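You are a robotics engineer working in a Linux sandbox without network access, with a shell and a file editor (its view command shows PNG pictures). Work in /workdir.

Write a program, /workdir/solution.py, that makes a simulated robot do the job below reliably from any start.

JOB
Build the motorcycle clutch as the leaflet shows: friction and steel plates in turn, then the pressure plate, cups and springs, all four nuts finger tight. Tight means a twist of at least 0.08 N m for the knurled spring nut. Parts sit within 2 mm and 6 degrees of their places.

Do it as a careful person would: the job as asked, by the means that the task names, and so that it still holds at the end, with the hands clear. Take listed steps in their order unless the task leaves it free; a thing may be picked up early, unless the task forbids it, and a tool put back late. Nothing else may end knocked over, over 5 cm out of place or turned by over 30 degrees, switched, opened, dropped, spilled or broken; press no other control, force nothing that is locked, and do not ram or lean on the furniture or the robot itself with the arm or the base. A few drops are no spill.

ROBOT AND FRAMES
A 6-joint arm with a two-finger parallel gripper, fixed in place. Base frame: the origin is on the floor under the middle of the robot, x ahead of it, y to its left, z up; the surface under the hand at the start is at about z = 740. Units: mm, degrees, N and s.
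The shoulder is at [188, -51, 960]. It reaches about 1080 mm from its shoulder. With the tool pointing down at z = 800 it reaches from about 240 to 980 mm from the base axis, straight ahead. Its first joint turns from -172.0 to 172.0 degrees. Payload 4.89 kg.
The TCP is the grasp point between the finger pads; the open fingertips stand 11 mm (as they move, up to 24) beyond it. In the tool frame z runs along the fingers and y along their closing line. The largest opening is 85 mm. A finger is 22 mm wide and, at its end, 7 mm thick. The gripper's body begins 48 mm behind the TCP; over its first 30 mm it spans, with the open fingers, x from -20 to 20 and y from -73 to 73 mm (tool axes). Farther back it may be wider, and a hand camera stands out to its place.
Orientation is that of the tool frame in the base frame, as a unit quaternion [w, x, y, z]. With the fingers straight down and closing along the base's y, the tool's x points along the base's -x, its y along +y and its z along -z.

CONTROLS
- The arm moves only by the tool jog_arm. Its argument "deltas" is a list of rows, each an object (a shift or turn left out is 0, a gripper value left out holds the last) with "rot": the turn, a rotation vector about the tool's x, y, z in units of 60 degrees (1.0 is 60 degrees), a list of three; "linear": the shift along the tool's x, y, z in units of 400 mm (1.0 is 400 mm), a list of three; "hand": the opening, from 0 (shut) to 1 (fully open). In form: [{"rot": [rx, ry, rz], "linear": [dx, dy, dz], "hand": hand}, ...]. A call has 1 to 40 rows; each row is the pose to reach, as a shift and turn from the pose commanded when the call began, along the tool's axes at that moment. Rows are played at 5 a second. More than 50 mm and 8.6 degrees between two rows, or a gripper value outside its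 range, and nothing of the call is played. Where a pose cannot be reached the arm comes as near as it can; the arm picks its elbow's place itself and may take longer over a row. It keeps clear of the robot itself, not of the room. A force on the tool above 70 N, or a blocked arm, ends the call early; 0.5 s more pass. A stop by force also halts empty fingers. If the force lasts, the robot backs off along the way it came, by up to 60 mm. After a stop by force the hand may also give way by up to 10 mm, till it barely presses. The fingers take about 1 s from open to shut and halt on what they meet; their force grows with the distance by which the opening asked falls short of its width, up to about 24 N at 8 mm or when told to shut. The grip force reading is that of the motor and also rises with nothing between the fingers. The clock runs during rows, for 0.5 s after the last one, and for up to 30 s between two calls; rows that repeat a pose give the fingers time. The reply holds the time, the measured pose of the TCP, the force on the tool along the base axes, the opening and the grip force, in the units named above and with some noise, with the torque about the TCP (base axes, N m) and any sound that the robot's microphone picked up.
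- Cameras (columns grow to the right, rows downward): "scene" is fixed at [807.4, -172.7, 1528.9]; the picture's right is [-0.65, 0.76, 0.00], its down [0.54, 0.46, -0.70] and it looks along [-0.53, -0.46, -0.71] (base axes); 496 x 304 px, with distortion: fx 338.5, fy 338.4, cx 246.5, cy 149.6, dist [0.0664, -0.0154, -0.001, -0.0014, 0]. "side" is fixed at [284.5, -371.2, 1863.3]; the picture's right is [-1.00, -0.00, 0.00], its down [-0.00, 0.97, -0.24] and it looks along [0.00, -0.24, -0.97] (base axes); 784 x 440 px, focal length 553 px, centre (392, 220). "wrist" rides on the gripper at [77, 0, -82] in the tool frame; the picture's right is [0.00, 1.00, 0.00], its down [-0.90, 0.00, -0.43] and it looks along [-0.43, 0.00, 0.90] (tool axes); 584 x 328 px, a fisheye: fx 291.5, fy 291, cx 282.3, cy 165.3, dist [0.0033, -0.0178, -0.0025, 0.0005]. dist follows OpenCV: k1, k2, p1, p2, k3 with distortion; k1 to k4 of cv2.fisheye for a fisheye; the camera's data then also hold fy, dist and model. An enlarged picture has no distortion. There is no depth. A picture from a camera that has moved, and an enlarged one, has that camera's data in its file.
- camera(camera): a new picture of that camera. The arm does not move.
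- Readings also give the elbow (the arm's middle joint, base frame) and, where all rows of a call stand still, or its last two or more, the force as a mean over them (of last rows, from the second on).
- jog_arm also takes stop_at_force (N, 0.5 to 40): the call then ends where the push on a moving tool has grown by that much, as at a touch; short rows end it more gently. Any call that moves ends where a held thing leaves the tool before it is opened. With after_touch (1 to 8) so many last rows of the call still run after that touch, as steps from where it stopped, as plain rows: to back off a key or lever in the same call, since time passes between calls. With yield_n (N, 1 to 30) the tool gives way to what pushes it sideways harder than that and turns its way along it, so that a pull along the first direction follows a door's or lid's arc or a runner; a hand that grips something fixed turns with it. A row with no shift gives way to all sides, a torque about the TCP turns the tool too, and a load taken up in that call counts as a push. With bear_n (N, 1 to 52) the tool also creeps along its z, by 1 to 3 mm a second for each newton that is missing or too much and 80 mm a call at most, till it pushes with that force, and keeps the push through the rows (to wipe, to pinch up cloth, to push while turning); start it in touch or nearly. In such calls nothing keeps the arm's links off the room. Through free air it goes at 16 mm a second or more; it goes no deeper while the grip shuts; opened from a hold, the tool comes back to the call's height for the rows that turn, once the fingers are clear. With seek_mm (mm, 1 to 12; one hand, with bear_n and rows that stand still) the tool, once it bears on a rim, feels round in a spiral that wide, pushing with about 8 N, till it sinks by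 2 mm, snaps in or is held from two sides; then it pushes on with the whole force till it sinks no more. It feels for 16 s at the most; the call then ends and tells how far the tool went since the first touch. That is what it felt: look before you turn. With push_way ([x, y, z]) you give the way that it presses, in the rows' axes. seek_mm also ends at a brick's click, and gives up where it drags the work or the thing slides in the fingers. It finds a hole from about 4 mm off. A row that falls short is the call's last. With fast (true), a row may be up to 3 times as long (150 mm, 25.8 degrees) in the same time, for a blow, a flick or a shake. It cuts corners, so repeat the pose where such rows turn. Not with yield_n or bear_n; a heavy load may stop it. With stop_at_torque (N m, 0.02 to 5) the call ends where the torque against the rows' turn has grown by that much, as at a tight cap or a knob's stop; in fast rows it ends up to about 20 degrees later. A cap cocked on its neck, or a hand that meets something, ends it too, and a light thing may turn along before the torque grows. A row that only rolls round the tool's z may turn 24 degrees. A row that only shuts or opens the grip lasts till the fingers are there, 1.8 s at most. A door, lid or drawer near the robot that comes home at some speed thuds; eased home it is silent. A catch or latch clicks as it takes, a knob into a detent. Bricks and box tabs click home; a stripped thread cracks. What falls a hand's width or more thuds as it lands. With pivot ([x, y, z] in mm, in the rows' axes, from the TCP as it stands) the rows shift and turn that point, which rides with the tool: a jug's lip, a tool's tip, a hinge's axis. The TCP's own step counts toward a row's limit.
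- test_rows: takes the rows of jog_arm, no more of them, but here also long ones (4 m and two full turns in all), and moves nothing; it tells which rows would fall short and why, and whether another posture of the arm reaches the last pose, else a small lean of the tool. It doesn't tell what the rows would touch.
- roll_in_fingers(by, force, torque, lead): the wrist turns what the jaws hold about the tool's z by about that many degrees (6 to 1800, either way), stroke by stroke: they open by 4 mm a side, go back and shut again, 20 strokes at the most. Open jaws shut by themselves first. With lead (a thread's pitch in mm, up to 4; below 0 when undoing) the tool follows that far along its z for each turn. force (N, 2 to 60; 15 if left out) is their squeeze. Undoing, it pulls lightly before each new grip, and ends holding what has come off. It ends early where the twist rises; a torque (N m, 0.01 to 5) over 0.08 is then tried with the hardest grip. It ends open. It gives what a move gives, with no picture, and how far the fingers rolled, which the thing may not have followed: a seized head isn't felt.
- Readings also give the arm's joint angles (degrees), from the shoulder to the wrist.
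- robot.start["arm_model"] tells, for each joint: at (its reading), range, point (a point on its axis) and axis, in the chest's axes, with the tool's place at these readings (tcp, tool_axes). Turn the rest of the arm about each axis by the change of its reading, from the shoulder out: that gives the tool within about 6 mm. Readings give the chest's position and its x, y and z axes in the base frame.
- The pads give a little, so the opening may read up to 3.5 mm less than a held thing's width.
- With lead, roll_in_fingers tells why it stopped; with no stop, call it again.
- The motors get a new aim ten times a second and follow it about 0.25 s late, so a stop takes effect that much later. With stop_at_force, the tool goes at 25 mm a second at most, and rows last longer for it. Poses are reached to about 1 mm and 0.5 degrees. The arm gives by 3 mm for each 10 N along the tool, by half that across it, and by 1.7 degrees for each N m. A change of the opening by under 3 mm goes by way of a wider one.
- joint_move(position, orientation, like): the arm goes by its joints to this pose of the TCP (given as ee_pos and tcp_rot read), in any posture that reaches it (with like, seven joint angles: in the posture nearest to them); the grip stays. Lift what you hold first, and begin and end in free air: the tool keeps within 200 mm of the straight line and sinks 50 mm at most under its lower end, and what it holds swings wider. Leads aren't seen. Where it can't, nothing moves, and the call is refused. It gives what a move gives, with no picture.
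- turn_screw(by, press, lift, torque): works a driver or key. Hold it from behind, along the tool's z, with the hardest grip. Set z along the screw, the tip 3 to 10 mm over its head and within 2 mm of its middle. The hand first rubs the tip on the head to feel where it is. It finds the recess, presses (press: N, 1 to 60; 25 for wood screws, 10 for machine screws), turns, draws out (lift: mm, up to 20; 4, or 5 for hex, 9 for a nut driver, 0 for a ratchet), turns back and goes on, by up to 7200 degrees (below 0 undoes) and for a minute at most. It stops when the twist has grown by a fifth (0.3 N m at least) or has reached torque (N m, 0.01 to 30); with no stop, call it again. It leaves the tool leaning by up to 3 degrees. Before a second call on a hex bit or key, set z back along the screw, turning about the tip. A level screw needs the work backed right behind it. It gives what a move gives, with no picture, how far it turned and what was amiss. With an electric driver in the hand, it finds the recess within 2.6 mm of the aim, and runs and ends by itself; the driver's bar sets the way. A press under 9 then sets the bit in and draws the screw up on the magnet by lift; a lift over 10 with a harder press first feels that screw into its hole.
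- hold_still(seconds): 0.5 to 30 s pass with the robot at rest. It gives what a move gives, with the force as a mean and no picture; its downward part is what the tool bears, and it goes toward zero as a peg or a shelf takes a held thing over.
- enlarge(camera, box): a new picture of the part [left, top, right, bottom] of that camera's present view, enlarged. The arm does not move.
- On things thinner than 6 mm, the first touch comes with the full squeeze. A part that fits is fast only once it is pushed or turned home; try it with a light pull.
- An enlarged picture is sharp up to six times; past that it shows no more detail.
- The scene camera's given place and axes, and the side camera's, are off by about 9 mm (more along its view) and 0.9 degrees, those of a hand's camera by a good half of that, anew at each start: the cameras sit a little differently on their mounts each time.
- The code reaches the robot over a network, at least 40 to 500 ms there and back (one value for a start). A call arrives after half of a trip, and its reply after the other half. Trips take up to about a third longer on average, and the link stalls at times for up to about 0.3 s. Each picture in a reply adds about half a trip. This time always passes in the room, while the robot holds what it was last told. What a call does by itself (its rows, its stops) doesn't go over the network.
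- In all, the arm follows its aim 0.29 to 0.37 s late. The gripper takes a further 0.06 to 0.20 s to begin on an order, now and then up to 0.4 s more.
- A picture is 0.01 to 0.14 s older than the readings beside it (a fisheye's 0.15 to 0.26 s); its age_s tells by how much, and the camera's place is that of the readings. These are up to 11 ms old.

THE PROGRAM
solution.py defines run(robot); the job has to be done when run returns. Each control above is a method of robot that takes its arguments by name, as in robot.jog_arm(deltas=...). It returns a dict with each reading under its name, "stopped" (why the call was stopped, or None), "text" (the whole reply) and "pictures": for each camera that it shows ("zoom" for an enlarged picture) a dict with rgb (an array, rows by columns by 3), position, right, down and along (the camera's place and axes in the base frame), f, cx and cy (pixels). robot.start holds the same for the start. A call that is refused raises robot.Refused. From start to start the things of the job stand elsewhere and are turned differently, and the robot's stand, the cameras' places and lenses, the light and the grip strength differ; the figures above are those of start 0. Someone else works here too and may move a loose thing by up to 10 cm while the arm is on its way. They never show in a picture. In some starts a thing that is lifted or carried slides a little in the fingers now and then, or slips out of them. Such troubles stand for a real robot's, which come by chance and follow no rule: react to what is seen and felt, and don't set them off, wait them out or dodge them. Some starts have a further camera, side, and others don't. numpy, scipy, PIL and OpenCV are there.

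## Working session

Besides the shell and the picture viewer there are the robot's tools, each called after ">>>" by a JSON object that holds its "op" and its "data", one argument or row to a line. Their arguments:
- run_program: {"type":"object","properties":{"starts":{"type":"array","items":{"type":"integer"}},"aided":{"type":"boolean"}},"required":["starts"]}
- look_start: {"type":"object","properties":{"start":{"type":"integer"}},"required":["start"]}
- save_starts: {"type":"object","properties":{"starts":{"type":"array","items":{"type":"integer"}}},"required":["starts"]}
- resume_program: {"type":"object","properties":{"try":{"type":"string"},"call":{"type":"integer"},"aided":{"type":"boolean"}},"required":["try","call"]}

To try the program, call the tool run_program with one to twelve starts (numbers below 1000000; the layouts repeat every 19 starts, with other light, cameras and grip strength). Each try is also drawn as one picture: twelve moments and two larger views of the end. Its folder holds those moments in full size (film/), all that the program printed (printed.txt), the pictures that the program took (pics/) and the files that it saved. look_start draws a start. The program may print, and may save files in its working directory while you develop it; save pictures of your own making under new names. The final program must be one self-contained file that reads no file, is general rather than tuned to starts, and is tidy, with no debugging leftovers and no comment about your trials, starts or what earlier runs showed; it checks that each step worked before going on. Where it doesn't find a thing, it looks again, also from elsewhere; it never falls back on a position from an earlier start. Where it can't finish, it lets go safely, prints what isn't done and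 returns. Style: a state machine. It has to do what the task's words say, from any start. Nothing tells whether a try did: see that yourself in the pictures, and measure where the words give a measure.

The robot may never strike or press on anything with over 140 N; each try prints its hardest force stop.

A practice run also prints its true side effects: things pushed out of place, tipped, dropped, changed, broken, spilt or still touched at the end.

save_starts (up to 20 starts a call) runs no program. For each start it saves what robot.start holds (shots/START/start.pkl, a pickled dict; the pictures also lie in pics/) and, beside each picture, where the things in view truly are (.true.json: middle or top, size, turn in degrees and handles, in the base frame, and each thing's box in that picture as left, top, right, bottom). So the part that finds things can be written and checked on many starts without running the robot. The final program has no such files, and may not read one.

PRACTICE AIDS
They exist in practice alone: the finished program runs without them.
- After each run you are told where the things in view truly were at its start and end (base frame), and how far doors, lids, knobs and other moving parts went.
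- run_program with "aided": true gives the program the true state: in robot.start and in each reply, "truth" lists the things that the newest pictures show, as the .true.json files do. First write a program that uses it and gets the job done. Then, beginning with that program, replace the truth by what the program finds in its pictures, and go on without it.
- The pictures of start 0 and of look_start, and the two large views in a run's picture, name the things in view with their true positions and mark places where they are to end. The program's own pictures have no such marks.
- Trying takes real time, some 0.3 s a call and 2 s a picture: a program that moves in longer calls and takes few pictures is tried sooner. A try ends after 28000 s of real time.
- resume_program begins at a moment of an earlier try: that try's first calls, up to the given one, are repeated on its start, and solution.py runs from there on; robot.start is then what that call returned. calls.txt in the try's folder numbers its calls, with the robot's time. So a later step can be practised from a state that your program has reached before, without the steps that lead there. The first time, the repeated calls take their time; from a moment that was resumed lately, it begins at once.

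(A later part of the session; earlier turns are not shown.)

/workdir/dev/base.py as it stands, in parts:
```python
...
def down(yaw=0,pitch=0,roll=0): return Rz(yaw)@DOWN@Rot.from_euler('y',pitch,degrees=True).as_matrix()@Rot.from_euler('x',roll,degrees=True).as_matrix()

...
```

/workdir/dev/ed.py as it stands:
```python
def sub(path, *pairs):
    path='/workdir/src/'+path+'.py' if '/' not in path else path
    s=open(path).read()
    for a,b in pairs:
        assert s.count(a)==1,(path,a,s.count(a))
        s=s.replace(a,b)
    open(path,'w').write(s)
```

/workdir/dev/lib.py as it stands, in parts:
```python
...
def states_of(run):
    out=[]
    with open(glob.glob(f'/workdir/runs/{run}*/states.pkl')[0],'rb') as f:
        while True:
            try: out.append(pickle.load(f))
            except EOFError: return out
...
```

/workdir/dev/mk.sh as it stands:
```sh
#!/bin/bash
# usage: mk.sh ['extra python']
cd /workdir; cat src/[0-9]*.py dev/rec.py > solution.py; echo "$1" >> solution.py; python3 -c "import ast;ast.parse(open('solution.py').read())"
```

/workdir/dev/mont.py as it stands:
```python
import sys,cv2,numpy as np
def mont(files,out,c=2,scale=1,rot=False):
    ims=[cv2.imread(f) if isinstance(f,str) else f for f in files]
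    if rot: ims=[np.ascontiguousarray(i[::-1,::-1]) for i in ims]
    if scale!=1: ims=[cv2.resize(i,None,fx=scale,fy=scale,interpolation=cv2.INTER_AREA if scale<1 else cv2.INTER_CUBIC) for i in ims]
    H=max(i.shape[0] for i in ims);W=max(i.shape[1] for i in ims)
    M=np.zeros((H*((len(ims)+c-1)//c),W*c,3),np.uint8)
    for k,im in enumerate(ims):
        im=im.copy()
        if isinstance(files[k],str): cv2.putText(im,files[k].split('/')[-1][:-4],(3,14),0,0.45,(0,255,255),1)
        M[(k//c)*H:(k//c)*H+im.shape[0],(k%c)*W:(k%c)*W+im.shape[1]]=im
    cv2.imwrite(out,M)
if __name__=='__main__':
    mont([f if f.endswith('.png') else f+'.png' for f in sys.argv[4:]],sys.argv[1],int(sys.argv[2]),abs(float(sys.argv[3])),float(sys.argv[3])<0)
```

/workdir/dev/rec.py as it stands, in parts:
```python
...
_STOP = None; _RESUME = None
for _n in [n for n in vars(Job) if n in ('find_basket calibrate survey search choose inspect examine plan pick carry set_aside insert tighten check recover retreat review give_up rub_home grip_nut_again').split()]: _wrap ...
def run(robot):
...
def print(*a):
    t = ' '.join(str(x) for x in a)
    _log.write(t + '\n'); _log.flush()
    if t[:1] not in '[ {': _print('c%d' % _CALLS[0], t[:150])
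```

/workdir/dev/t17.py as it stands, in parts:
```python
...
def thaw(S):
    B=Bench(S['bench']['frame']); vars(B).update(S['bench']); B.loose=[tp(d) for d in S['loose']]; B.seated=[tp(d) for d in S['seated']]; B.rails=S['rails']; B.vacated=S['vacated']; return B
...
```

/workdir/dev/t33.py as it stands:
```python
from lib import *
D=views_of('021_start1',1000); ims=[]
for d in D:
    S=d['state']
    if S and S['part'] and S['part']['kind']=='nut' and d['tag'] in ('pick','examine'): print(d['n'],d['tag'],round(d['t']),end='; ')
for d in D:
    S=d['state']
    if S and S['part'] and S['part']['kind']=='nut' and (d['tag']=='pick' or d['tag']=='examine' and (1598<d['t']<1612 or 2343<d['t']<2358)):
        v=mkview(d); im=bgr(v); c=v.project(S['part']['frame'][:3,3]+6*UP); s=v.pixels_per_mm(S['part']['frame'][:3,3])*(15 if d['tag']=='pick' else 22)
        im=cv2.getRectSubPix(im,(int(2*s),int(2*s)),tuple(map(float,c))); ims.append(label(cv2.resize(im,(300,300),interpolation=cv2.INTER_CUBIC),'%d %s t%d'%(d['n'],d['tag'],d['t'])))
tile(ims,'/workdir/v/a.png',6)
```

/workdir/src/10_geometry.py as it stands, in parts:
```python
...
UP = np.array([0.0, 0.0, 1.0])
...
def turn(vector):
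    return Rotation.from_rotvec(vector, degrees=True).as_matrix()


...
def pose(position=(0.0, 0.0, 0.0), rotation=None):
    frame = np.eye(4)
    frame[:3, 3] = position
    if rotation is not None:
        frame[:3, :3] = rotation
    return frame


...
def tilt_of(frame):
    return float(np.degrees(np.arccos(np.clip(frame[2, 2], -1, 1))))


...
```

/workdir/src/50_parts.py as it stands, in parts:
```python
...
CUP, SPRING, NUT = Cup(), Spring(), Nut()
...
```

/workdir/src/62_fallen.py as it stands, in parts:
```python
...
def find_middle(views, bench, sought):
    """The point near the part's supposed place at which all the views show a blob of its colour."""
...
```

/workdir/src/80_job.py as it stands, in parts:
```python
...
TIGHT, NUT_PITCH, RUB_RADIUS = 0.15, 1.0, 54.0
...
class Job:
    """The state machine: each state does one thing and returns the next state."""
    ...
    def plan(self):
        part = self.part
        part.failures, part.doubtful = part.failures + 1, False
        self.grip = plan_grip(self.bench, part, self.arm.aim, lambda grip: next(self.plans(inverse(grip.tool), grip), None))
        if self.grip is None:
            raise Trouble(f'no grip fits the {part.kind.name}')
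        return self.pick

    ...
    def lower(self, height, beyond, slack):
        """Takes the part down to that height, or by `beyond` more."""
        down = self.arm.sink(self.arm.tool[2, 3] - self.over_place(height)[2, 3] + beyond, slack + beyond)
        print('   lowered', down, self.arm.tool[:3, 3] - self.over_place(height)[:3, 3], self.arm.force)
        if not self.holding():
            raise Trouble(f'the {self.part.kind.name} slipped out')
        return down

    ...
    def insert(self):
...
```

```bash
cd /workdir/dev; python3 t33.py; echo; awk '/#16 nut/{p=1} p' ../runs/021_start1/log.txt | grep -v "fit see_held\|fit pick\|release" | cut -c1-260 | head -150
```

```text
155 pick 1573; 158 examine 1603; 159 examine 1608; 160 examine 1611; 162 examine 1646; 163 examine 1649; 164 examine 1652; 165 pick 1659; 171 examine 1719; 172 examine 1722; 173 examine 1725; 174 pick 1734; 179 pick 1924; 184 pick 2118; 189 pick 2320; 192 examine 2349; 193 examine 2354; 194 examine 2358; 196 examine 2396; 197 examine 2401; 198 examine 2404; 199 pick 2410; 209 examine 3052; 210 examine 3055; 211 examine 3058; 213 examine 3123; 214 examine 3129; 215 examine 3132; 216 pick 3137; 226 examine 3481; 227 examine 3484; 228 examine 3487; 230 examine 3550; 231 examine 3556; 232 examine 3559; 233 pick 3565; 239 examine 3628; 240 examine 3631; 241 examine 3635; 242 pick 3643; 
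[c808 t1554] inspect #16 nut (-34.9 87.3 -0.0 y0.1 t0.0)
[c810 t1557] pick lean 0 sq 0 open 30.4 low 0
[c816 t1582] carry 
DROP #16 nut at (-0.0 185.0 57.0 y9.9 t0.3)
carry: slipped (forced)
[c821 t1592] recover 
[c821 t1592] search 
[c823 t1594] inspect #16 nut (-6.4 183.6 -0.0 y0.1 t0.0)
[c825 t1598] examine nut [ -6. 184.   6.]
   stance nut (-9.7 180.2 9.8 y3.2 t88.7) low 0.7
   examined 1.25 0.55
[c831 t1611] pick lean 35 sq 0 open 30.4 low 0
[c836 t1625] carry 
[c839 t1631] set_aside lean 20 to (271.7 178.8 9.3 y-16.5 t34.9)
   lowered True [-1.65  1.92 -0.4 ] [-0.2  0.3  1.5]
[c842 t1638] inspect #16 nut (271.7 178.8 9.3 y-16.5 t34.9)
[c845 t1642] examine nut [275. 180.  14.]
   stance nut (271.5 182.0 4.0 y-8.8 t2.3) low 3.7
   examined 0.99 0.76
[c851 t1652] pick lean 0 sq 1 open 30.4 low 0
[c857 t1668] carry 
[c860 t1674] insert 
   lowered True [ 0.4   0.21 -2.2 ] [ 0.3 -0.2 -0.3]
[c867 t1685] tighten 
{'stopped': 'the grip shut on nothing', 'time_s': 1706.0, 'ee_pos': [273.3, -566.4, 848.5], 'contact_force': [0.6, 0.8, 0.1], 'mean force': [-0.06, -0.03, 0.14], 'ft_torque': [0.02, 0.0, 0.02], 'grip_width': 0.1, 'grip_force': 32.2, 'fingers rolled': 200.0, 's
[c868 t1706] check 
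   sits nut (-0.5 0.1 -11.9 y0.0 t0.1) a0.57 c0.00
   sits nut (-0.5 -0.0 -11.6 y0.0 t0.1) a0.59 c0.00
check: the nut does not sit in its place
[c873 t1712] recover 
[c873 t1712] search 
   sits nut (-0.3 0.1 -8.6 y0.0 t0.0) a0.41 c0.00
   sits nut (0.0 0.2 -3.0 y0.0 t0.0) a0.55 c0.00
   sits nut (0.1 0.2 -10.1 y-0.0 t0.0) a0.39 c0.00
   sits nut (-0.1 0.3 -11.5 y-0.0 t0.1) a0.34 c0.00
   strays [array([-9., 41., 70.]), array([22., 22., 82.]), array([ 22., -22.,  82.]), array([-22.,  22.,  82.]), array([-22., -22.,  82.])]
[c875 t1714] search 
[c875 t1714] examine nut [-9. 41. 70.]
   stance nut (-8.8 42.4 59.9 y-4.9 t2.4) low 59.5
   examined 1.30 0.74
[c881 t1725] pick lean 0 sq 1 open 30.4 low 0
[c886 t1741] carry 
[c889 t1746] insert 
   lowered True [ 0.12 -0.17  0.73] [-2.8  2.1  0.6]
[c896 t1756] tighten 
{'stopped': None, 'time_s': 1819.1, 'ee_pos': [232.9, -568.6, 847.6], 'contact_force': [0.7, -0.5, 0.8], 'mean force': [0.02, -0.11, -0.01], 'ft_torque': [0.0, 0.0, 0.0], 'grip_width': 28.1, 'grip_force': 0.1, 'fingers rolled': 1050.0, 'strokes': 7}
{'stopped': None, 'time_s': 1879.9, 'ee_pos': [232.8, -568.6, 846.6], 'contact_force': [-0.3, 0.1, 1.1], 'mean force': [-0.03, -0.06, 0.06], 'ft_torque': [-0.03, 0.02, -0.03], 'grip_width': 28.1, 'grip_force': 0.0, 'fingers rolled': 900.0, 'strokes': 6}
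{'stopped': 'the twist at the wrist rose to the torque asked for', 'time_s': 1913.6, 'ee_pos': [232.8, -568.6, 846.7], 'contact_force': [0.0, 0.2, 0.6], 'mean force': [0.23, 0.02, -0.13], 'ft_torque': [0.02, 0.01, 0.0], 'grip_width': 28.1, 'grip_force': 0.0, '
[c899 t1914] check 
   sits nut (-0.1 -0.1 -0.4 y0.0 t0.0) a0.62 c0.80
[c902 t1917] inspect #17 nut (-13.3 126.4 -0.0 y0.1 t0.0)
[c904 t1920] pick lean 0 sq 1 open 30.4 low 0
[c910 t1933] carry 
[c913 t1939] insert 
   lowered True [-0.3   0.23  0.31] [ 4.1 -0.4 -0.8]
[c920 t1949] tighten 
{'stopped': None, 'time_s': 2012.1, 'ee_pos': [276.9, -568.4, 847.5], 'contact_force': [0.6, 0.3, 0.2], 'mean force': [-0.06, -0.16, -0.18], 'ft_torque': [-0.04, 0.01, 0.03], 'grip_width': 28.9, 'grip_force': 0.1, 'fingers rolled': 1040.0, 'strokes': 7}
{'stopped': None, 'time_s': 2073.3, 'ee_pos': [276.7, -568.4, 845.7], 'contact_force': [-0.4, 0.6, -0.7], 'mean force': [0.12, 0.14, 0.19], 'ft_torque': [0.0, 0.01, -0.05], 'grip_width': 28.5, 'grip_force': 0.1, 'fingers rolled': 900.0, 'strokes': 6}
{'stopped': 'the twist at the wrist rose to the torque asked for', 'time_s': 2107.9, 'ee_pos': [276.1, -567.9, 845.4], 'contact_force': [-0.5, -0.5, 1.0], 'mean force': [-0.18, 0.16, 0.03], 'ft_torque': [-0.02, 0.01, 0.04], 'grip_width': 28.5, 'grip_force': 0.
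[c923 t2108] check 
   sits nut (-0.1 0.1 -0.3 y-0.0 t0.0) a0.91 c0.79
[c926 t2111] inspect #18 nut (-54.1 158.9 -0.0 y0.1 t0.0)
[c928 t2114] pick lean 0 sq 1 open 30.4 low 0
[c937 t2132] carry 
[c940 t2138] insert 
   lowered True [ 0.25 -0.44  0.12] [0.  0.6 0.3]
[c948 t2150] tighten 
{'stopped': None, 'time_s': 2213.5, 'ee_pos': [232.9, -612.2, 849.2], 'contact_force': [-0.9, 0.2, 0.4], 'mean force': [-0.01, -0.02, 0.11], 'ft_torque': [0.02, -0.01, 0.01], 'grip_width': 28.8, 'grip_force': 0.1, 'fingers rolled': 1090.0, 'strokes': 7}
{'stopped': None, 'time_s': 2275.3, 'ee_pos': [233.1, -611.7, 847.7], 'contact_force': [0.0, -0.2, -0.1], 'mean force': [-0.44, 0.01, 0.13], 'ft_torque': [0.02, -0.01, -0.02], 'grip_width': 28.3, 'grip_force': 0.0, 'fingers rolled': 900.0, 'strokes': 6}
{'stopped': 'the twist at the wrist rose to the torque asked for', 'time_s': 2306.1, 'ee_pos': [232.3, -611.9, 847.7], 'contact_force': [0.2, 0.1, 0.6], 'mean force': [-0.18, 0.13, -0.07], 'ft_torque': [0.01, 0.01, -0.03], 'grip_width': 28.3, 'grip_force': 0.0
[c951 t2306] check 
   sits nut (0.0 -0.1 -0.6 y0.0 t0.1) a0.82 c1.00
[c954 t2309] inspect #19 nut (-193.1 258.4 -0.0 y0.1 t0.0)
[c956 t2313] pick lean 10 sq 0 open 30.4 low 0
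[c961 t2327] carry 
DROP #19 nut at (-58.8 175.5 78.5 y28.7 t0.1)
carry: slipped (forced)
[c966 t2336] recover 
[c966 t2336] search 
[c968 t2338] inspect #19 nut (-81.1 188.2 -0.0 y0.1 t0.0)
[c970 t2343] examine nut [-81. 188.   6.]
   stance nut (-85.4 193.1 10.5 y39.3 t90.0) low 1.4
   examined 1.24 0.59
[c976 t2358] pick lean 35 sq 0 open 30.4 low 0
[c981 t2374] carry 
[c984 t2380] set_aside lean 20 to (18.2 168.0 6.0 y-10.0 t35.1)
   lowered True [-2.64 -1.41 -1.2 ] [-0.1 -0.2  0.2]
[c987 t2387] inspect #19 nut (18.2 168.0 6.0 y-10.0 t35.1)
[c990 t2391] examine nut [ 20. 165.  11.]
   stance nut (14.1 169.7 0.3 y6.7 t3.2) low -0.2
   examined 1.35 0.63
[c996 t2404] pick lean 0 sq 1 open 30.4 low 0
[c1002 t2420] carry 
[c1005 t2426] insert 
   lowered True [ 0.94  0.03 -1.96] [-2.7 -1.   0.9]
[c1012 t2437] tighten 
{'stopped': 'the grip shut on nothing', 'time_s': 2468.0, 'ee_pos': [276.0, -612.3, 848.8], 'contact_force': [0.4, 0.0, -0.2], 'mean force': [-1.78, -1.25, 3.95], 'ft_torque': [0.02, 0.02, 0.01], 'grip_width': 0.0, 'grip_force': 32.2, 'fingers rolled': 470.0, 
[c1013 t2468] check 
   sits nut (0.0 0.2 -3.2 y-0.0 t0.1) a0.75 c1.00
   sits nut (0.0 0.2 -3.1 y-0.0 t0.1) a0.73 c1.00
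   caught (21.9 -21.7 72.6 y-0.0 t0.1) 0.4041861509413589
[c1018 t2474] grip_nut_again 
[c1023 t2487] tighten 
{'stopped': None, 'time_s': 2551.5, 'ee_pos': [277.1, -611.7, 842.9], 'contact_force': [-0.1, 0.4, -0.1], 'mean force': [-0.13, 0.0, -0.42], 'ft_torque': [0.01, 0.0, -0.01], 'grip_width': 28.3, 'grip_force': 0.0, 'fingers rolled': 1190.0, 'strokes': 7}
{'stopped': None, 'time_s': 2612.9, 'ee_pos': [277.3, -611.8, 843.3], 'contact_force': [0.4, 0.2, 0.0], 'mean force': [-0.13, -0.17, 0.19], 'ft_torque': [0.0, 0.04, 0.03], 'grip_width': 28.3, 'grip_force': 0.1, 'fingers rolled': 900.0, 'strokes': 6}
{'stopped': None, 'time_s': 2674.3, 'ee_pos': [276.6, -612.4, 843.7], 'contact_force': [-0.8, 0.3, 0.0], 'mean force': [-0.11, 0.14, 0.07], 'ft_torque': [-0.01, 0.02, 0.03], 'grip_width': 28.3, 'grip_force': 0.2, 'fingers rolled': 900.0, 'strokes': 6}
{'stopped': None, 'time_s': 2734.5, 'ee_pos': [276.5, -611.9, 845.5], 'contact_force': [0.5, 0.0, -0.4], 'mean force': [0.07, 0.09, -0.08], 'ft_torque': [-0.01, 0.01, 0.01], 'grip_width': 28.3, 'grip_force': 0.1, 'fingers rolled': 900.0, 'strokes': 6}
{'stopped': 'the grip shut on nothing', 'time_s': 2775.2, 'ee_pos': [273.9, -613.0, 849.1], 'contact_force': [0.3, 0.0, -0.1], 'mean force': [-0.06, -0.08, 0.39], 'ft_torque': [-0.02, 0.03, -0.01], 'grip_width': 0.0, 'grip_force': 32.0, 'fingers rolled': 360.0
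[c1028 t2775] check 
   sits nut (0.0 0.0 -2.1 y0.0 t0.0) a0.70 c0.75
   sits nut (-0.2 0.0 -2.3 y0.0 t0.0) a0.71 c1.00
   caught (21.7 -21.8 73.4 y0.0 t0.0) 0.3647086133642308
[c1033 t2781] grip_nut_again 
[c1038 t2795] tighten 
{'stopped': None, 'time_s': 2859.3, 'ee_pos': [277.2, -612.1, 843.0], 'contact_force': [-0.1, -0.5, 0.6], 'mean force': [0.0, 0.07, 0.0], 'ft_torque': [0.02, 0.01, -0.01], 'grip_width': 28.2, 'grip_force': 0.0, 'fingers rolled': 1190.0, 'strokes': 7}
{'stopped': None, 'time_s': 2920.6, 'ee_pos': [277.1, -612.8, 845.5], 'contact_force': [0.6, 0.3, -0.3], 'mean force': [0.09, -0.1, 0.13], 'ft_torque': [0.01, -0.03, -0.02], 'grip_width': 28.2, 'grip_force': 0.0, 'fingers rolled': 900.0, 'strokes': 6}
{'stopped': None, 'time_s': 2986.6, 'ee_pos': [277.1, -611.9, 845.5], 'contact_force': [-0.3, 0.9, -0.2], 'mean force': [-0.04, -0.01, 0.02], 'ft_torque': [0.0, -0.02, -0.01], 'grip_width': 28.2, 'grip_force': 0.1, 'fingers rolled': 900.0, 'strokes': 6}
{'stopped': 'the grip shut on nothing', 'time_s': 3038.4, 'ee_pos': [277.9, -609.4, 848.7], 'contact_force': [0.0, -0.4, 1.0], 'mean force': [0.33, 0.45, 1.15], 'ft_torque': [-0.01, 0.01, -0.01], 'grip_width': 0.0, 'grip_force': 31.6, 'fingers rolled': 540.0, 
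[c1042 t3038] check 
   sits nut (-0.5 -0.4 -1.6 y0.0 t0.1) a0.78 c1.00
   sits nut (-0.2 -0.2 -2.6 y0.0 t0.1) a0.66 c0.12
check: the nut does not sit in its place
[c1047 t3044] recover 
[c1047 t3044] search 
   sits nut (-0.2 -0.3 -2.2 y-0.0 t0.1) a0.67 c0.52
   strays [array([ 18., -20.,  70.]), array([ 22., -22.,  82.])]
[c1049 t3047] search 
[c1049 t3047] examine nut [ 18. -20.  70.]
   stance nut (21.6 -22.4 73.2 y-10.9 t0.3) low 73.1
   examined 1.02 0.60
[c1055 t3058] pick lean 10 sq 0 open 30.4 low 0
[c1062 t3102] carry 
[c1065 t3108] set_aside lean 10 to (-0.0 145.0 0.1 y0.1 t0.5)
   lowered True [ 0.17 -0.19  0.48] [-0.1  1.3 -0.1]
[c1068 t3115] inspect #19 nut (-0.0 145.0 0.1 y0.1 t0.5)
[c1071 t3120] examine nut [  0. 145.   6.]
   stance nut (0.1 145.3 0.7 y-0.9 t1.4) low 0.5
   examined 1.42 0.67
[c1077 t3132] pick lean 0 sq 1 open 30.4 low 0
[c1083 t3147] carry 
[c1086 t3153] insert 
   lowered True [ 0.17 -0.79 -3.05] [-0.3 -0.3 -0.5]
[c1094 t3165] tighten 
{'stopped': None, 'time_s': 3230.0, 'ee_pos': [276.4, -612.2, 845.9], 'contact_force': [1.5, -1.0, 0.3], 'mean force': [0.16, 0.02, 0.08], 'ft_torque': [0.02, -0.02, 0.03], 'grip_width': 29.0, 'grip_force': 0.0, 'fingers rolled': 1010.0, 'strokes': 6}
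{'stopped': 'the grip shut on nothing', 'time_s': 3274.5, 'ee_pos': [278.7, -609.8, 849.0], 'contact_force': [-0.7, 0.2, 0.0], 'mean force': [-0.4, -0.56, -0.22], 'ft_torque': [0.02, 0.0, 0.0], 'grip_width': 0.0, 'grip_force': 32.2, 'fingers rolled': 360.0, 's
[c1096 t3274] check 
   sits nut (0.3 0.2 -1.6 y0.0 t0.1) a0.74 c1.00
   sits nut (0.3 0.2 -1.6 y0.0 t0.1) a0.75 c1.00
   caught (22.2 -21.7 74.0 y0.0 t0.1) 0.3474624825786562
[c1101 t3280] grip_nut_again 
```

View /workdir/v/a.png

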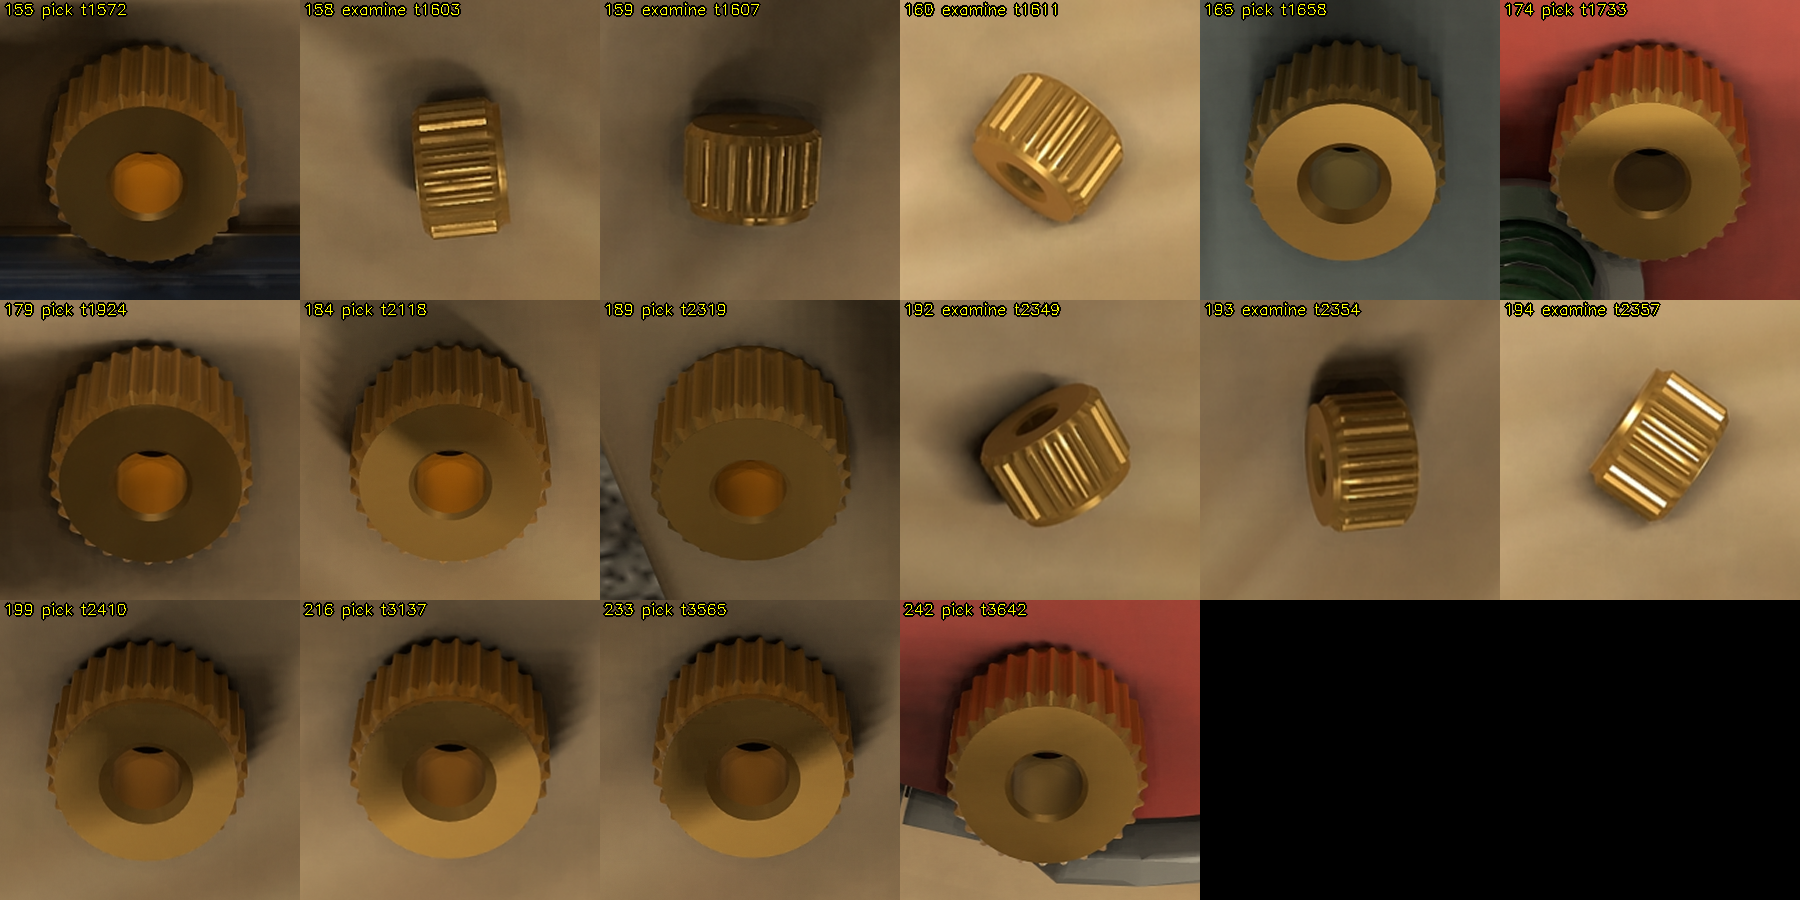

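```bash
cd /workdir/runs; for d in 01[5-9]* 02*; do [ -f $d/log.txt ] && awk -v d=$d '/inspect #/{n=$4 $5} /lowered/{l=$0} /\] tighten/{ if (l!="" && prev!~/grip_nut/) print d, n, l; l=""} /^\[/{prev=$0}' $d/log.txt; done | sed 's/lowered//' | cut -c1-120
```

```text
018_start10 #16nut     True [0.03 0.25 0.65] [-0.7 -0.4 -0.1]
018_start10 #17nut     True [0.2  0.03 0.45] [0.5 0.9 0.4]
018_start10 #18nut     True [ 0.04 -0.08 -0.22] [0.4 0.8 4.9]
018_start10 #19nut     True [ 0.2  -0.11  0.15] [ 1.2 -0.4  0.9]
018_start11 #16nut     True [-0.07 -0.07  0.18] [2.  2.8 2.6]
018_start11 #17nut     True [ 0.38 -0.12  0.11] [ 0.2  0.3 -0.8]
018_start11 #18nut     True [ 0.41 -0.5   0.08] [ 1.4  0.2 -1. ]
018_start11 #19nut     True [ 0.16 -0.26  0.05] [1.  0.4 0. ]
018_start12 #16nut     True [-0.07 -0.11 -0.33] [-0.2 -0.5 -0.5]
018_start12 #17nut     True [-0.14  0.39  0.38] [ 0.  -0.6  0.1]
018_start12 #18nut     True [0.1  0.35 0.04] [0.4 1.3 1.2]
018_start12 #19nut     True [ 0.05 -0.07  0.66] [-0.9 -0.2  0.3]
018_start9 #16nut     True [0.52 0.89 1.35] [-0.4 -0.4  0.1]
018_start9 #17nut     True [0.04 0.55 0.38] [-0.4  0.2  0.3]
018_start9 #18nut     True [0.05 0.42 0.13] [ 0.3 -0.3  0. ]
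018_start9 #19nut     True [0.1 0.1 0.5] [ 1.2 -1.2  0.6]
021_start1 #16nut     True [ 0.4   0.21 -2.2 ] [ 0.3 -0.2 -0.3]
021_start1 #16nut     True [ 0.12 -0.17  0.73] [-2.8  2.1  0.6]
021_start1 #17nut     True [-0.3   0.23  0.31] [ 4.1 -0.4 -0.8]
021_start1 #18nut     True [ 0.25 -0.44  0.12] [0.  0.6 0.3]
021_start1 #19nut     True [ 0.94  0.03 -1.96] [-2.7 -1.   0.9]
021_start1 #19nut     True [ 0.17 -0.79 -3.05] [-0.3 -0.3 -0.5]
021_start1 #19nut     True [ 0.63 -0.24 -1.33] [-0.4 -0.3  1.2]
021_start1 #19nut     True [0.61 0.1  0.42] [1.4 1.  0.2]
021_start2 #16nut     True [-0.17 -0.25 -0.53] [-0.5 -0.2  2.1]
021_start2 #17nut     True [-0.08  0.01  0.05] [-0.4 -0.3  0.2]
021_start2 #18nut     True [-0.26 -0.31 -1.78] [-0.3  0.9  0.2]
021_start2 #18nut     True [0.1  0.13 0.11] [ 0.4 -0.3  0.3]
021_start2 #19nut     True [-0.04 -0.29 -0.06] [-0.2  0.2  0.4]
```

```bash
cd /workdir/runs; grep -h "fingers rolled" 018*/log.txt 021*/log.txt | sed "s/'contact_force.*'fingers rolled'/ /; s/'time_s': [0-9.]*,//" | cut -c1-170 | head -90; grep -n "roll_in" -A3 021_start2/calls.txt | head -20
```

```text
{'stopped': None,  'ee_pos': [327.3, -667.9, 848.1],  : 1140.0, 'strokes': 7}
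{'stopped': None,  'ee_pos': [326.9, -668.0, 846.6],  : 910.0, 'strokes': 6}
{'stopped': 'the twist at the wrist rose to the torque asked for',  'ee_pos': [327.2, -668.4, 846.2],  : 111.0, 'strokes': 3}
{'stopped': None,  'ee_pos': [283.1, -667.8, 848.2],  : 1010.0, 'strokes': 7}
{'stopped': None,  'ee_pos': [283.0, -668.0, 846.4],  : 900.0, 'strokes': 6}
{'stopped': 'the twist at the wrist rose to the torque asked for',  'ee_pos': [283.1, -668.2, 845.6],  : 259.0, 'strokes': 4}
{'stopped': None,  'ee_pos': [326.7, -711.8, 848.3],  : 1040.0, 'strokes': 7}
{'stopped': None,  'ee_pos': [327.2, -712.0, 847.4],  : 900.0, 'strokes': 6}
{'stopped': 'the twist at the wrist rose to the torque asked for',  'ee_pos': [327.2, -711.7, 847.6],  : 209.0, 'strokes': 4}
{'stopped': None,  'ee_pos': [283.0, -711.8, 849.0],  : 1000.0, 'strokes': 7}
{'stopped': None,  'ee_pos': [282.9, -711.6, 847.1],  : 900.0, 'strokes': 6}
{'stopped': 'the twist at the wrist rose to the torque asked for',  'ee_pos': [283.0, -711.7, 847.5],  : 260.0, 'strokes': 4}
{'stopped': None,  'ee_pos': [276.6, -718.4, 848.6],  : 1060.0, 'strokes': 7}
{'stopped': None,  'ee_pos': [276.4, -718.7, 846.3],  : 900.0, 'strokes': 6}
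{'stopped': 'the twist at the wrist rose to the torque asked for',  'ee_pos': [276.3, -718.5, 846.0],  : 201.0, 'strokes': 4}
{'stopped': None,  'ee_pos': [232.7, -718.6, 848.9],  : 1060.0, 'strokes': 7}
{'stopped': None,  'ee_pos': [232.7, -718.4, 848.1],  : 900.0, 'strokes': 6}
{'stopped': 'the twist at the wrist rose to the torque asked for',  'ee_pos': [231.9, -718.7, 847.4],  : 201.0, 'strokes': 4}
{'stopped': None,  'ee_pos': [233.1, -762.7, 848.0],  : 1050.0, 'strokes': 7}
{'stopped': None,  'ee_pos': [232.2, -761.8, 847.0],  : 900.0, 'strokes': 6}
{'stopped': 'the twist at the wrist rose to the torque asked for',  'ee_pos': [232.4, -762.3, 847.0],  : 206.0, 'strokes': 4}
{'stopped': None,  'ee_pos': [276.8, -762.2, 849.2],  : 1040.0, 'strokes': 7}
{'stopped': None,  'ee_pos': [276.7, -762.3, 847.6],  : 900.0, 'strokes': 6}
{'stopped': 'the twist at the wrist rose to the torque asked for',  'ee_pos': [276.5, -762.5, 847.1],  : 211.0, 'strokes': 4}
{'stopped': None,  'ee_pos': [326.7, -717.9, 848.2],  : 980.0, 'strokes': 6}
{'stopped': None,  'ee_pos': [326.8, -717.7, 845.6],  : 900.0, 'strokes': 6}
{'stopped': 'the twist at the wrist rose to the torque asked for',  'ee_pos': [326.4, -718.6, 845.2],  : 280.0, 'strokes': 4}
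{'stopped': None,  'ee_pos': [283.0, -718.3, 847.7],  : 1040.0, 'strokes': 7}
{'stopped': None,  'ee_pos': [283.2, -718.6, 846.3],  : 900.0, 'strokes': 6}
{'stopped': 'the twist at the wrist rose to the torque asked for',  'ee_pos': [283.2, -719.1, 845.9],  : 203.0, 'strokes': 4}
{'stopped': None,  'ee_pos': [283.0, -762.5, 849.0],  : 1040.0, 'strokes': 7}
{'stopped': None,  'ee_pos': [283.2, -762.3, 847.3],  : 900.0, 'strokes': 6}
{'stopped': 'the twist at the wrist rose to the torque asked for',  'ee_pos': [282.7, -761.8, 847.4],  : 234.0, 'strokes': 4}
{'stopped': None,  'ee_pos': [327.2, -762.7, 848.3],  : 1090.0, 'strokes': 7}
{'stopped': None,  'ee_pos': [327.1, -762.9, 846.3],  : 900.0, 'strokes': 6}
{'stopped': 'the twist at the wrist rose to the torque asked for',  'ee_pos': [327.0, -762.7, 846.3],  : 187.0, 'strokes': 4}
{'stopped': None,  'ee_pos': [332.6, -718.1, 850.0],  : 1010.0, 'strokes': 7}
{'stopped': None,  'ee_pos': [332.8, -718.4, 848.2],  : 900.0, 'strokes': 6}
{'stopped': 'the twist at the wrist rose to the torque asked for',  'ee_pos': [333.0, -718.1, 847.9],  : 260.0, 'strokes': 4}
{'stopped': None,  'ee_pos': [377.0, -719.0, 848.6],  : 1040.0, 'strokes': 7}
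{'stopped': None,  'ee_pos': [376.9, -718.5, 846.5],  : 900.0, 'strokes': 6}
{'stopped': 'the twist at the wrist rose to the torque asked for',  'ee_pos': [376.1, -717.6, 846.7],  : 234.0, 'strokes': 4}
{'stopped': None,  'ee_pos': [332.6, -761.6, 848.2],  : 1150.0, 'strokes': 7}
{'stopped': None,  'ee_pos': [333.3, -761.9, 846.9],  : 900.0, 'strokes': 6}
{'stopped': 'the twist at the wrist rose to the torque asked for',  'ee_pos': [333.5, -761.6, 847.2],  : 105.0, 'strokes': 3}
{'stopped': None,  'ee_pos': [377.4, -762.0, 847.7],  : 990.0, 'strokes': 7}
{'stopped': None,  'ee_pos': [376.6, -761.6, 845.7],  : 900.0, 'strokes': 6}
{'stopped': 'the twist at the wrist rose to the torque asked for',  'ee_pos': [377.2, -761.9, 844.6],  : 260.0, 'strokes': 4}
{'stopped': 'the grip shut on nothing',  'ee_pos': [273.3, -566.4, 848.5],  : 200.0, 'strokes': 2}
{'stopped': None,  'ee_pos': [232.9, -568.6, 847.6],  : 1050.0, 'strokes': 7}
{'stopped': None,  'ee_pos': [232.8, -568.6, 846.6],  : 900.0, 'strokes': 6}
{'stopped': 'the twist at the wrist rose to the torque asked for',  'ee_pos': [232.8, -568.6, 846.7],  : 204.0, 'strokes': 4}
{'stopped': None,  'ee_pos': [276.9, -568.4, 847.5],  : 1040.0, 'strokes': 7}
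{'stopped': None,  'ee_pos': [276.7, -568.4, 845.7],  : 900.0, 'strokes': 6}
{'stopped': 'the twist at the wrist rose to the torque asked for',  'ee_pos': [276.1, -567.9, 845.4],  : 235.0, 'strokes': 4}
{'stopped': None,  'ee_pos': [232.9, -612.2, 849.2],  : 1090.0, 'strokes': 7}
{'stopped': None,  'ee_pos': [233.1, -611.7, 847.7],  : 900.0, 'strokes': 6}
{'stopped': 'the twist at the wrist rose to the torque asked for',  'ee_pos': [232.3, -611.9, 847.7],  : 130.0, 'strokes': 3}
{'stopped': 'the grip shut on nothing',  'ee_pos': [276.0, -612.3, 848.8],  : 470.0, 'strokes': 3}
{'stopped': None,  'ee_pos': [277.1, -611.7, 842.9],  : 1190.0, 'strokes': 7}
{'stopped': None,  'ee_pos': [277.3, -611.8, 843.3],  : 900.0, 'strokes': 6}
{'stopped': None,  'ee_pos': [276.6, -612.4, 843.7],  : 900.0, 'strokes': 6}
{'stopped': None,  'ee_pos': [276.5, -611.9, 845.5],  : 900.0, 'strokes': 6}
{'stopped': 'the grip shut on nothing',  'ee_pos': [273.9, -613.0, 849.1],  : 360.0, 'strokes': 3}
{'stopped': None,  'ee_pos': [277.2, -612.1, 843.0],  : 1190.0, 'strokes': 7}
{'stopped': None,  'ee_pos': [277.1, -612.8, 845.5],  : 900.0, 'strokes': 6}
{'stopped': None,  'ee_pos': [277.1, -611.9, 845.5],  : 900.0, 'strokes': 6}
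{'stopped': 'the grip shut on nothing',  'ee_pos': [277.9, -609.4, 848.7],  : 540.0, 'strokes': 4}
{'stopped': None,  'ee_pos': [276.4, -612.2, 845.9],  : 1010.0, 'strokes': 6}
{'stopped': 'the grip shut on nothing',  'ee_pos': [278.7, -609.8, 849.0],  : 360.0, 'strokes': 3}
{'stopped': 'the grip shut on nothing',  'ee_pos': [274.6, -613.1, 849.0],  : 1010.0, 'strokes': 6}
{'stopped': None,  'ee_pos': [277.0, -612.2, 846.0],  : 1190.0, 'strokes': 7}
{'stopped': 'the grip shut on nothing',  'ee_pos': [275.3, -615.9, 850.6],  : 0.0, 'strokes': 0}
{'stopped': 'the grip shut on nothing',  'ee_pos': [274.8, -616.1, 851.6],  : 290.0, 'strokes': 2}
{'stopped': None,  'ee_pos': [276.9, -612.5, 850.1],  : 1060.0, 'strokes': 7}
{'stopped': 'the grip shut on nothing',  'ee_pos': [275.8, -613.9, 851.8],  : 682.0, 'strokes': 6}
{'stopped': 'the twist at the wrist rose to the torque asked for',  'ee_pos': [276.8, -612.1, 846.3],  : 415.0, 'strokes': 5}
{'stopped': None,  'ee_pos': [227.0, -761.9, 848.4],  : 960.0, 'strokes': 6}
{'stopped': None,  'ee_pos': [226.7, -761.8, 845.9],  : 900.0, 'strokes': 6}
{'stopped': 'the twist at the wrist rose to the torque asked for',  'ee_pos': [226.8, -761.9, 845.0],  : 304.0, 'strokes': 5}
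{'stopped': None,  'ee_pos': [182.8, -761.6, 849.0],  : 1140.0, 'strokes': 7}
{'stopped': None,  'ee_pos': [182.8, -762.0, 847.0],  : 900.0, 'strokes': 6}
{'stopped': 'the twist at the wrist rose to the torque asked for',  'ee_pos': [182.7, -761.8, 847.2],  : 133.0, 'strokes': 3}
{'stopped': 'the grip shut on nothing',  'ee_pos': [182.8, -717.8, 849.0],  : 150.0, 'strokes': 2}
{'stopped': None,  'ee_pos': [183.4, -717.8, 846.6],  : 1190.0, 'strokes': 7}
{'stopped': None,  'ee_pos': [183.6, -718.1, 844.8],  : 900.0, 'strokes': 6}
{'stopped': 'the twist at the wrist rose to the torque asked for',  'ee_pos': [183.8, -717.7, 845.0],  : 80.0, 'strokes': 3}
{'stopped': None,  'ee_pos': [226.6, -718.1, 847.5],  : 1060.0, 'strokes': 7}
{'stopped': None,  'ee_pos': [226.4, -717.3, 845.1],  : 900.0, 'strokes': 6}
{'stopped': 'the twist at the wrist rose to the torque asked for',  'ee_pos': [226.6, -718.0, 844.3],  : 206.0, 'strokes': 4}
691:691 1474.4 s roll_in_fingers
692:692 1536.8 s roll_in_fingers
693:693 1581.4 s roll_in_fingers
694-694 1582.8 s jog_arm
695-695 1584.7 s jog_arm
696-696 1585.2 s enlarge
--
714:714 1685.0 s roll_in_fingers
715:715 1747.3 s roll_in_fingers
716:716 1772.4 s roll_in_fingers
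717-717 1773.7 s jog_arm
718-718 1775.8 s jog_arm
719-719 1776.3 s enlarge
--
757:757 1874.5 s roll_in_fingers
758-758 1875.9 s jog_arm
759-759 1878.0 s jog_arm
760-760 1878.4 s enlarge
--
786:786 1991.4 s roll_in_fingers
```

```bash
cd /workdir/dev; cat ed.py; cat > /tmp/e1.py <<'EOF'
import sys; sys.path.insert(0,'/workdir/dev')
from ed import sub
sub('50_parts',
("""    flips, lean_sink = False, 2.5
""","""    flips, ends_alike, lean_sink = False, False, 2.5
"""),
("""    period, flips, sinks = 45.0, True, (5.5, 4.0, 2.5, 1.0)
""","""    period, sinks = 45.0, (5.5, 4.0, 2.5, 1.0)
"""),
("""    flips, seat_slack, side_heights = True, 7.0, (7.0, 15.0, 23.0)
""","""    flips, ends_alike, seat_slack, side_heights = True, True, 7.0, (7.0, 15.0, 23.0)
"""),
("""class Nut(Round):
    name, radius, height, width, grip_height, sinks = 'nut', 9.2, 12.2, 18.4, 8.8, (3.5,)
    side_heights, rest_costs = (6.1,), ((0, 0), (35, 70), (42, 2000), (70, 2000), (75, 340), (90, 300))
    flips, seat_sigma, seat_slack = True, [0.3, 0.3, 3, 0.3, 0.3, 0.1], 2.6
""","""class Nut(Round):
    \"\"\"Its two ends look nearly alike, but the thread takes with only one of them down.\"\"\"
    name, radius, height, width, grip_height, sinks, lean_sink = 'nut', 9.2, 12.2, 18.4, 8.8, (5.5,), 0.5
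    rest_costs = ((0, 0), (35, 70), (42, 2000), (70, 2000), (75, 340), (90, 300), (105, 340), (110, 2000),
                  (138, 2000), (145, 670), (180, 600))
    ends_alike, seat_sigma, seat_slack = True, [0.3, 0.3, 3, 0.3, 0.3, 0.1], 2.6
"""),
("""    skin = ((6.0, 12.2), (6.0, 0.0), (9.2, 6.0))

""","""    skin = ((6.0, 12.2), (6.0, 0.0), (9.2, 6.0))

    def holds(self, tilt):
        return [(np.interp(tilt, (0, 180), (self.grip_height, self.height - self.grip_height)), self.width)]

"""))
sub('62_fallen',
("""    kind, middle = part.kind, find_middle(views, bench, part)
""","""    kind, middle = part.kind, find_middle(views, bench, part)
    supposed_axis = UP if kind.flips else part.frame[:3, 2]
"""),
("""    part.frame = best @ pose(rotation=turn([180 * (kind.flips and tilt_of(best) > 90), 0, 0])) @ foot
""","""    reverse = kind.ends_alike and best[:3, 2] @ supposed_axis < 0
    part.frame = best @ pose(rotation=turn([180 * reverse, 0, 0])) @ foot
"""))
sub('80_job',
("""TIGHT, NUT_PITCH, RUB_RADIUS = 0.15, 1.0, 54.0
""","""TIGHT, NUT_PITCH, NUT_PROBE, RUB_RADIUS = 0.15, 1.0, 4.5, 54.0
"""),
("""            if not self.lower(hover, 2.0 * (kind is NUT), 2.5):
""","""            if not self.lower(hover, NUT_PROBE * (kind is NUT), 2.5):
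"""),
("""        if kind is NUT:
            return self.tighten
""","""        if kind is NUT:
            return self.tighten if self.arm.tool[2, 3] > self.release[2, 3] - NUT_PROBE / 2 else self.turn_over
"""),
("""    def tighten(self):
""","""    def turn_over(self):
        \"\"\"A nut that slides down its stud is upside down. It is put aside, and turned by one grip after another.\"\"\"
        self.held = self.held @ pose(NUT.height * UP, turn([180, 0, 0]))
        self.grip.square = False
        return self.carry

    def tighten(self):
"""))
EOF
python3 /tmp/e1.py; grep -n "flips" ../src/*; sed -i 's/rub_home grip_nut_again/rub_home grip_nut_again turn_over/' rec.py; cat t32.py; cat t17.py | head -30
```

```text
def sub(path, *pairs):
    path='/workdir/src/'+path+'.py' if '/' not in path else path
    s=open(path).read()
    for a,b in pairs:
        assert s.count(a)==1,(path,a,s.count(a))
        s=s.replace(a,b)
    open(path,'w').write(s)
../src/50_parts.py:21:    flips, ends_alike, lean_sink = False, False, 2.5
../src/50_parts.py:177:    flips, ends_alike, seat_slack, side_heights = True, True, 7.0, (7.0, 15.0, 23.0)
../src/62_fallen.py:67:    rotation = turn((0.0 if kind.flips and tilt == 180 else tilt) * heading(bearing(frame[:3, 2]) + 90))
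../src/62_fallen.py:99:    supposed_axis = UP if kind.flips else part.frame[:3, 2]
../src/63_grips.py:44:    tilts = np.degrees(np.arccos(np.clip(abs(frames[:, 2, 2]) if kind.flips else frames[:, 2, 2], -1, 1)))
# offline planner test: random fallen parts among the real neighbours
from lib import *
from t17 import thaw
import time
class FakeArm: pass
rng=np.random.default_rng(int(sys.argv[1]))
for run in sys.argv[2:]:
    S=states_of(run)
    for trial in range(6):
        n=int(rng.integers(8,20)); c=[s for s in S if s['name']=='inspect' and len(s['S']['seated'])==n]
        if not c: continue
        s=c[0]; B=thaw(s['S']); kind=STEPS[n]; part=[p for p in B.loose if p.kind is kind][0]
        tilt=rng.choice({CUP:[0,82,82,180],SPRING:[90],NUT:[0]}[kind])
        while True:
            xy=rng.uniform([-100,-70],[100,230]); r=np.hypot(*xy); z=LID_Z if r<58 else 0
            if 58<r<75: continue
            f=grounded(kind,pose(B.at(*xy),turn(tilt*heading(rng.uniform(0,360))))@upright_at(kind,np.zeros(3)),B.z+z)
            part.frame=f; pts=B.obstacles(part.middle,50,part); pts=pts[pts[:,2]>B.z+z+0.5]
            if not B.within_clutch(part.shell,LID_Z-1).any() and (not len(pts) or cKDTree(pts).query(part.shell)[0].min()>1.8): break
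        J=Job.__new__(Job); J.bench=B; J.arm=FakeArm(); J.arm.aim=s['arm']['aim']; J.part=part; out='%s %s t%d %s:'%(run,kind.name,tilt,xy.round()); t0=time.time()
        for step in range(5):
            J.held=None; part.failures=0
            try: J.plan()
            except Trouble as e: out+=' NOGRIP'; break
            g=J.grip; F=part.frame@g.tool
            if J.goes_in(g): out+=' square'; break
            J.held=inverse(g.tool); J.arm.aim=F; B.loose.remove(part); J.aim()
            ld=J.load(); route=plan_route(B.raised(F,ld),B.raised(J.release,ld),lambda fr:B.room(fr,ld))
            sl=lambda F:np.degrees(np.arcsin(F[2,0]))
            out+=' [%+.0f w%.0f o%.0f -> %+.0f tilt %.0f at %s rows %s]'%(sl(F),g.width,g.opening-g.width,sl(J.release),tilt_of(J.place),apply(inverse(B.frame),J.place[:3,3]).round()[:2],len(route) if route else None)
            part.frame=grounded(kind,nearest_stance(kind,J.place),B.z+(MAT_Z if abs(apply(inverse(B.frame),J.place[:3,3])[0])>100 else 0)); B.loose.append(part); J.arm.aim=J.release
        print(out,'%.0fs'%(time.time()-t0),flush=True)
from lib import *
import time
def tp(d):
    p=Part(KK[d['kind']],d['frame']); return p
def thaw(S):
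    B=Bench(S['bench']['frame']); vars(B).update(S['bench']); B.loose=[tp(d) for d in S['loose']]; B.seated=[tp(d) for d in S['seated']]; B.rails=S['rails']; B.vacated=S['vacated']; return B
if __name__=='__main__':
    S=states_of('014_start0')
    s=[s for s in S if s['name']=='inspect'][-3]; B=thaw(s['S'])
    print(desc(B.frame),[(p.kind.name,p.middle.round(),desc(inverse(B.frame)@p.frame)) for p in B.loose])
    s0=[s for s in S if s['name']=='choose'][0]; print([desc(inverse(B.frame)@d['frame']) for d in s0['S']['loose'] if d['kind']=='nut'])
    p=B.loose[0]
    for lean in (-48,-35,-20,-10,0,10,20,35,48):
        F=np.array([p.frame@c@pinch(lean,3.5,18.4) for c in p.kind.contacts()])
        print(lean,reach_margin(F).max().round(),np.minimum(reach_margin(F),reach_margin([shifted(f,45*UP) for f in F])).max().round(),arm_coordinates(F[reach_margin(F).argmax()]).round())
    print(pickle.load(open('/workdir/shots/0/start.pkl','rb'))['arm_model'])
```

```bash
cd /workdir/dev; sed -e 's/rng.integers(8,20)/rng.integers(16,20)/; s/NUT:\[0\]/NUT:[0,90,180,180]/' t32.py > t34.py; timeout 550 python3 t34.py 1 018_start9 018_start10 2>&1 | cut -c1-330 & 
cat > t35.py <<'EOF'
# nut grips in the untouched layouts
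from lib import *
from t17 import thaw
class FakeArm: pass
for run in sys.argv[1:]:
    S=states_of(run); out=run
    for n in range(16,20):
        c=[s for s in S if s['name']=='pick' and len(s['S']['seated'])==n]
        if not c: continue
        s=c[0]; B=thaw(s['S']); part=min(B.loose,key=lambda p:np.linalg.norm(p.frame[:3,3]-s['S']['part']['frame'][:3,3]))
        J=Job.__new__(Job); J.bench=B; J.arm=FakeArm(); J.arm.aim=s['arm']['aim']; J.part=part; J.held=None
        try: J.plan(); g=J.grip; out+=' | was sq%d now sq%d o%.0f lean%.0f'%(s['S']['grip']['square'],g.square,g.opening-g.width,180-tilt_of(part.frame@g.tool))
        except Trouble: out+=' | NOGRIP'
    print(out,flush=True)
EOF
timeout 550 python3 t35.py 018_start9 018_start10 018_start11 018_start12 021_start1 021_start2; wait
```

```text
018_start9 | was sq1 now sq1 o12 lean0 | was sq1 now sq1 o12 lean0 | was sq1 now sq1 o12 lean0 | was sq1 now sq1 o12 lean0
018_start10 | was sq1 now sq1 o12 lean0 | was sq1 now sq1 o12 lean0 | was sq1 now sq1 o12 lean0 | was sq1 now sq1 o12 lean0
018_start11 | was sq1 now sq1 o12 lean0 | was sq1 now sq1 o12 lean0 | was sq1 now sq1 o12 lean0 | was sq1 now sq1 o12 lean0
018_start12 | was sq1 now sq1 o12 lean0 | was sq1 now sq1 o12 lean0 | was sq1 now sq1 o12 lean0 | was sq1 now sq1 o12 lean0
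021_start1 | was sq0 now sq0 o12 lean0 | was sq1 now sq1 o12 lean0 | was sq1 now sq1 o12 lean0 | was sq0 now sq0 o12 lean10
018_start9 nut t180 [ 90. -27.]: [+0 w18 o12 -> +0 tilt 180 at [  0. 145.] rows 5] [+55 w18 o12 -> -20 tilt 105 at [269. 180.] rows 11] [+20 w18 o12 -> -35 tilt 35 at [272. 101.] rows 9] square 12s
018_start9 nut t90 [-15. 178.]: [-35 w18 o12 -> +20 tilt 35 at [ 18. 162.] rows 9] square 1s
018_start9 nut t180 [-94. 156.]: [+55 w18 o12 -> -20 tilt 105 at [269. 180.] rows 12] [+20 w18 o12 -> -35 tilt 35 at [272. 101.] rows 9] square 2s
018_start9 nut t90 [50. 14.]: [+10 w12 o12 -> -0 tilt 90 at [  0. 139.] rows 5] [-35 w18 o12 -> +20 tilt 35 at [ -1. 182.] rows 9] square 5s
018_start9 nut t180 [ 92. 147.]: [+55 w18 o12 -> -20 tilt 105 at [270. 104.] rows 10] [-10 w18 o12 -> +45 tilt 35 at [272. 100.] rows 11] square 2s
018_start9 nut t90 [-68. 221.]: [-35 w18 o12 -> +20 tilt 35 at [ -1. 182.] rows 8] square 1s
018_start10 nut t0 [ 25. 163.]: square 0s
018_start10 nut t180 [-92.  89.]: [+55 w18 o12 -> -20 tilt 105 at [-270.   24.] rows 11] [+35 w18 o12 -> -20 tilt 35 at [-272.   22.] rows 10] square 1s
018_start10 nut t0 [ 28. 186.]: square 0s
018_start10 nut t90 [ 37. 166.]: [+35 w18 o12 -> -20 tilt 35 at [272. 101.] rows 9] square 0s
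018_start10 nut t180 [ 72. 193.]: [+55 w18 o12 -> -20 tilt 105 at [272.  25.] rows 12] [-10 w18 o12 -> +50 tilt 33 at [272.  22.] rows 11] square 1s
018_start10 nut t90 [-99. 124.]: [+35 w18 o12 -> -20 tilt 35 at [-272.  100.] rows 7] square 0s
021_start2 | was sq0 now sq0 o12 lean0 | was sq1 now sq1 o12 lean0 | was sq1 now sq1 o12 lean0 | was sq0 now sq0 o12 lean20
```

```bash
cd /workdir/dev; python3 - <<'EOF'
from ed import sub
sub('50_parts',("(90, 300), (105, 340), (110, 2000),","(90, 300), (105, 420), (110, 2000),"))
EOF
sed -e 's/_P = .*/_P = {Plate: 0.2, PressurePlate: 0.3, Nut: 1.0, Round: 0.0}/' inj2.py > inj3.py; ./mk.sh "$(cat inj3.py)"
```

```text
(no output)
```

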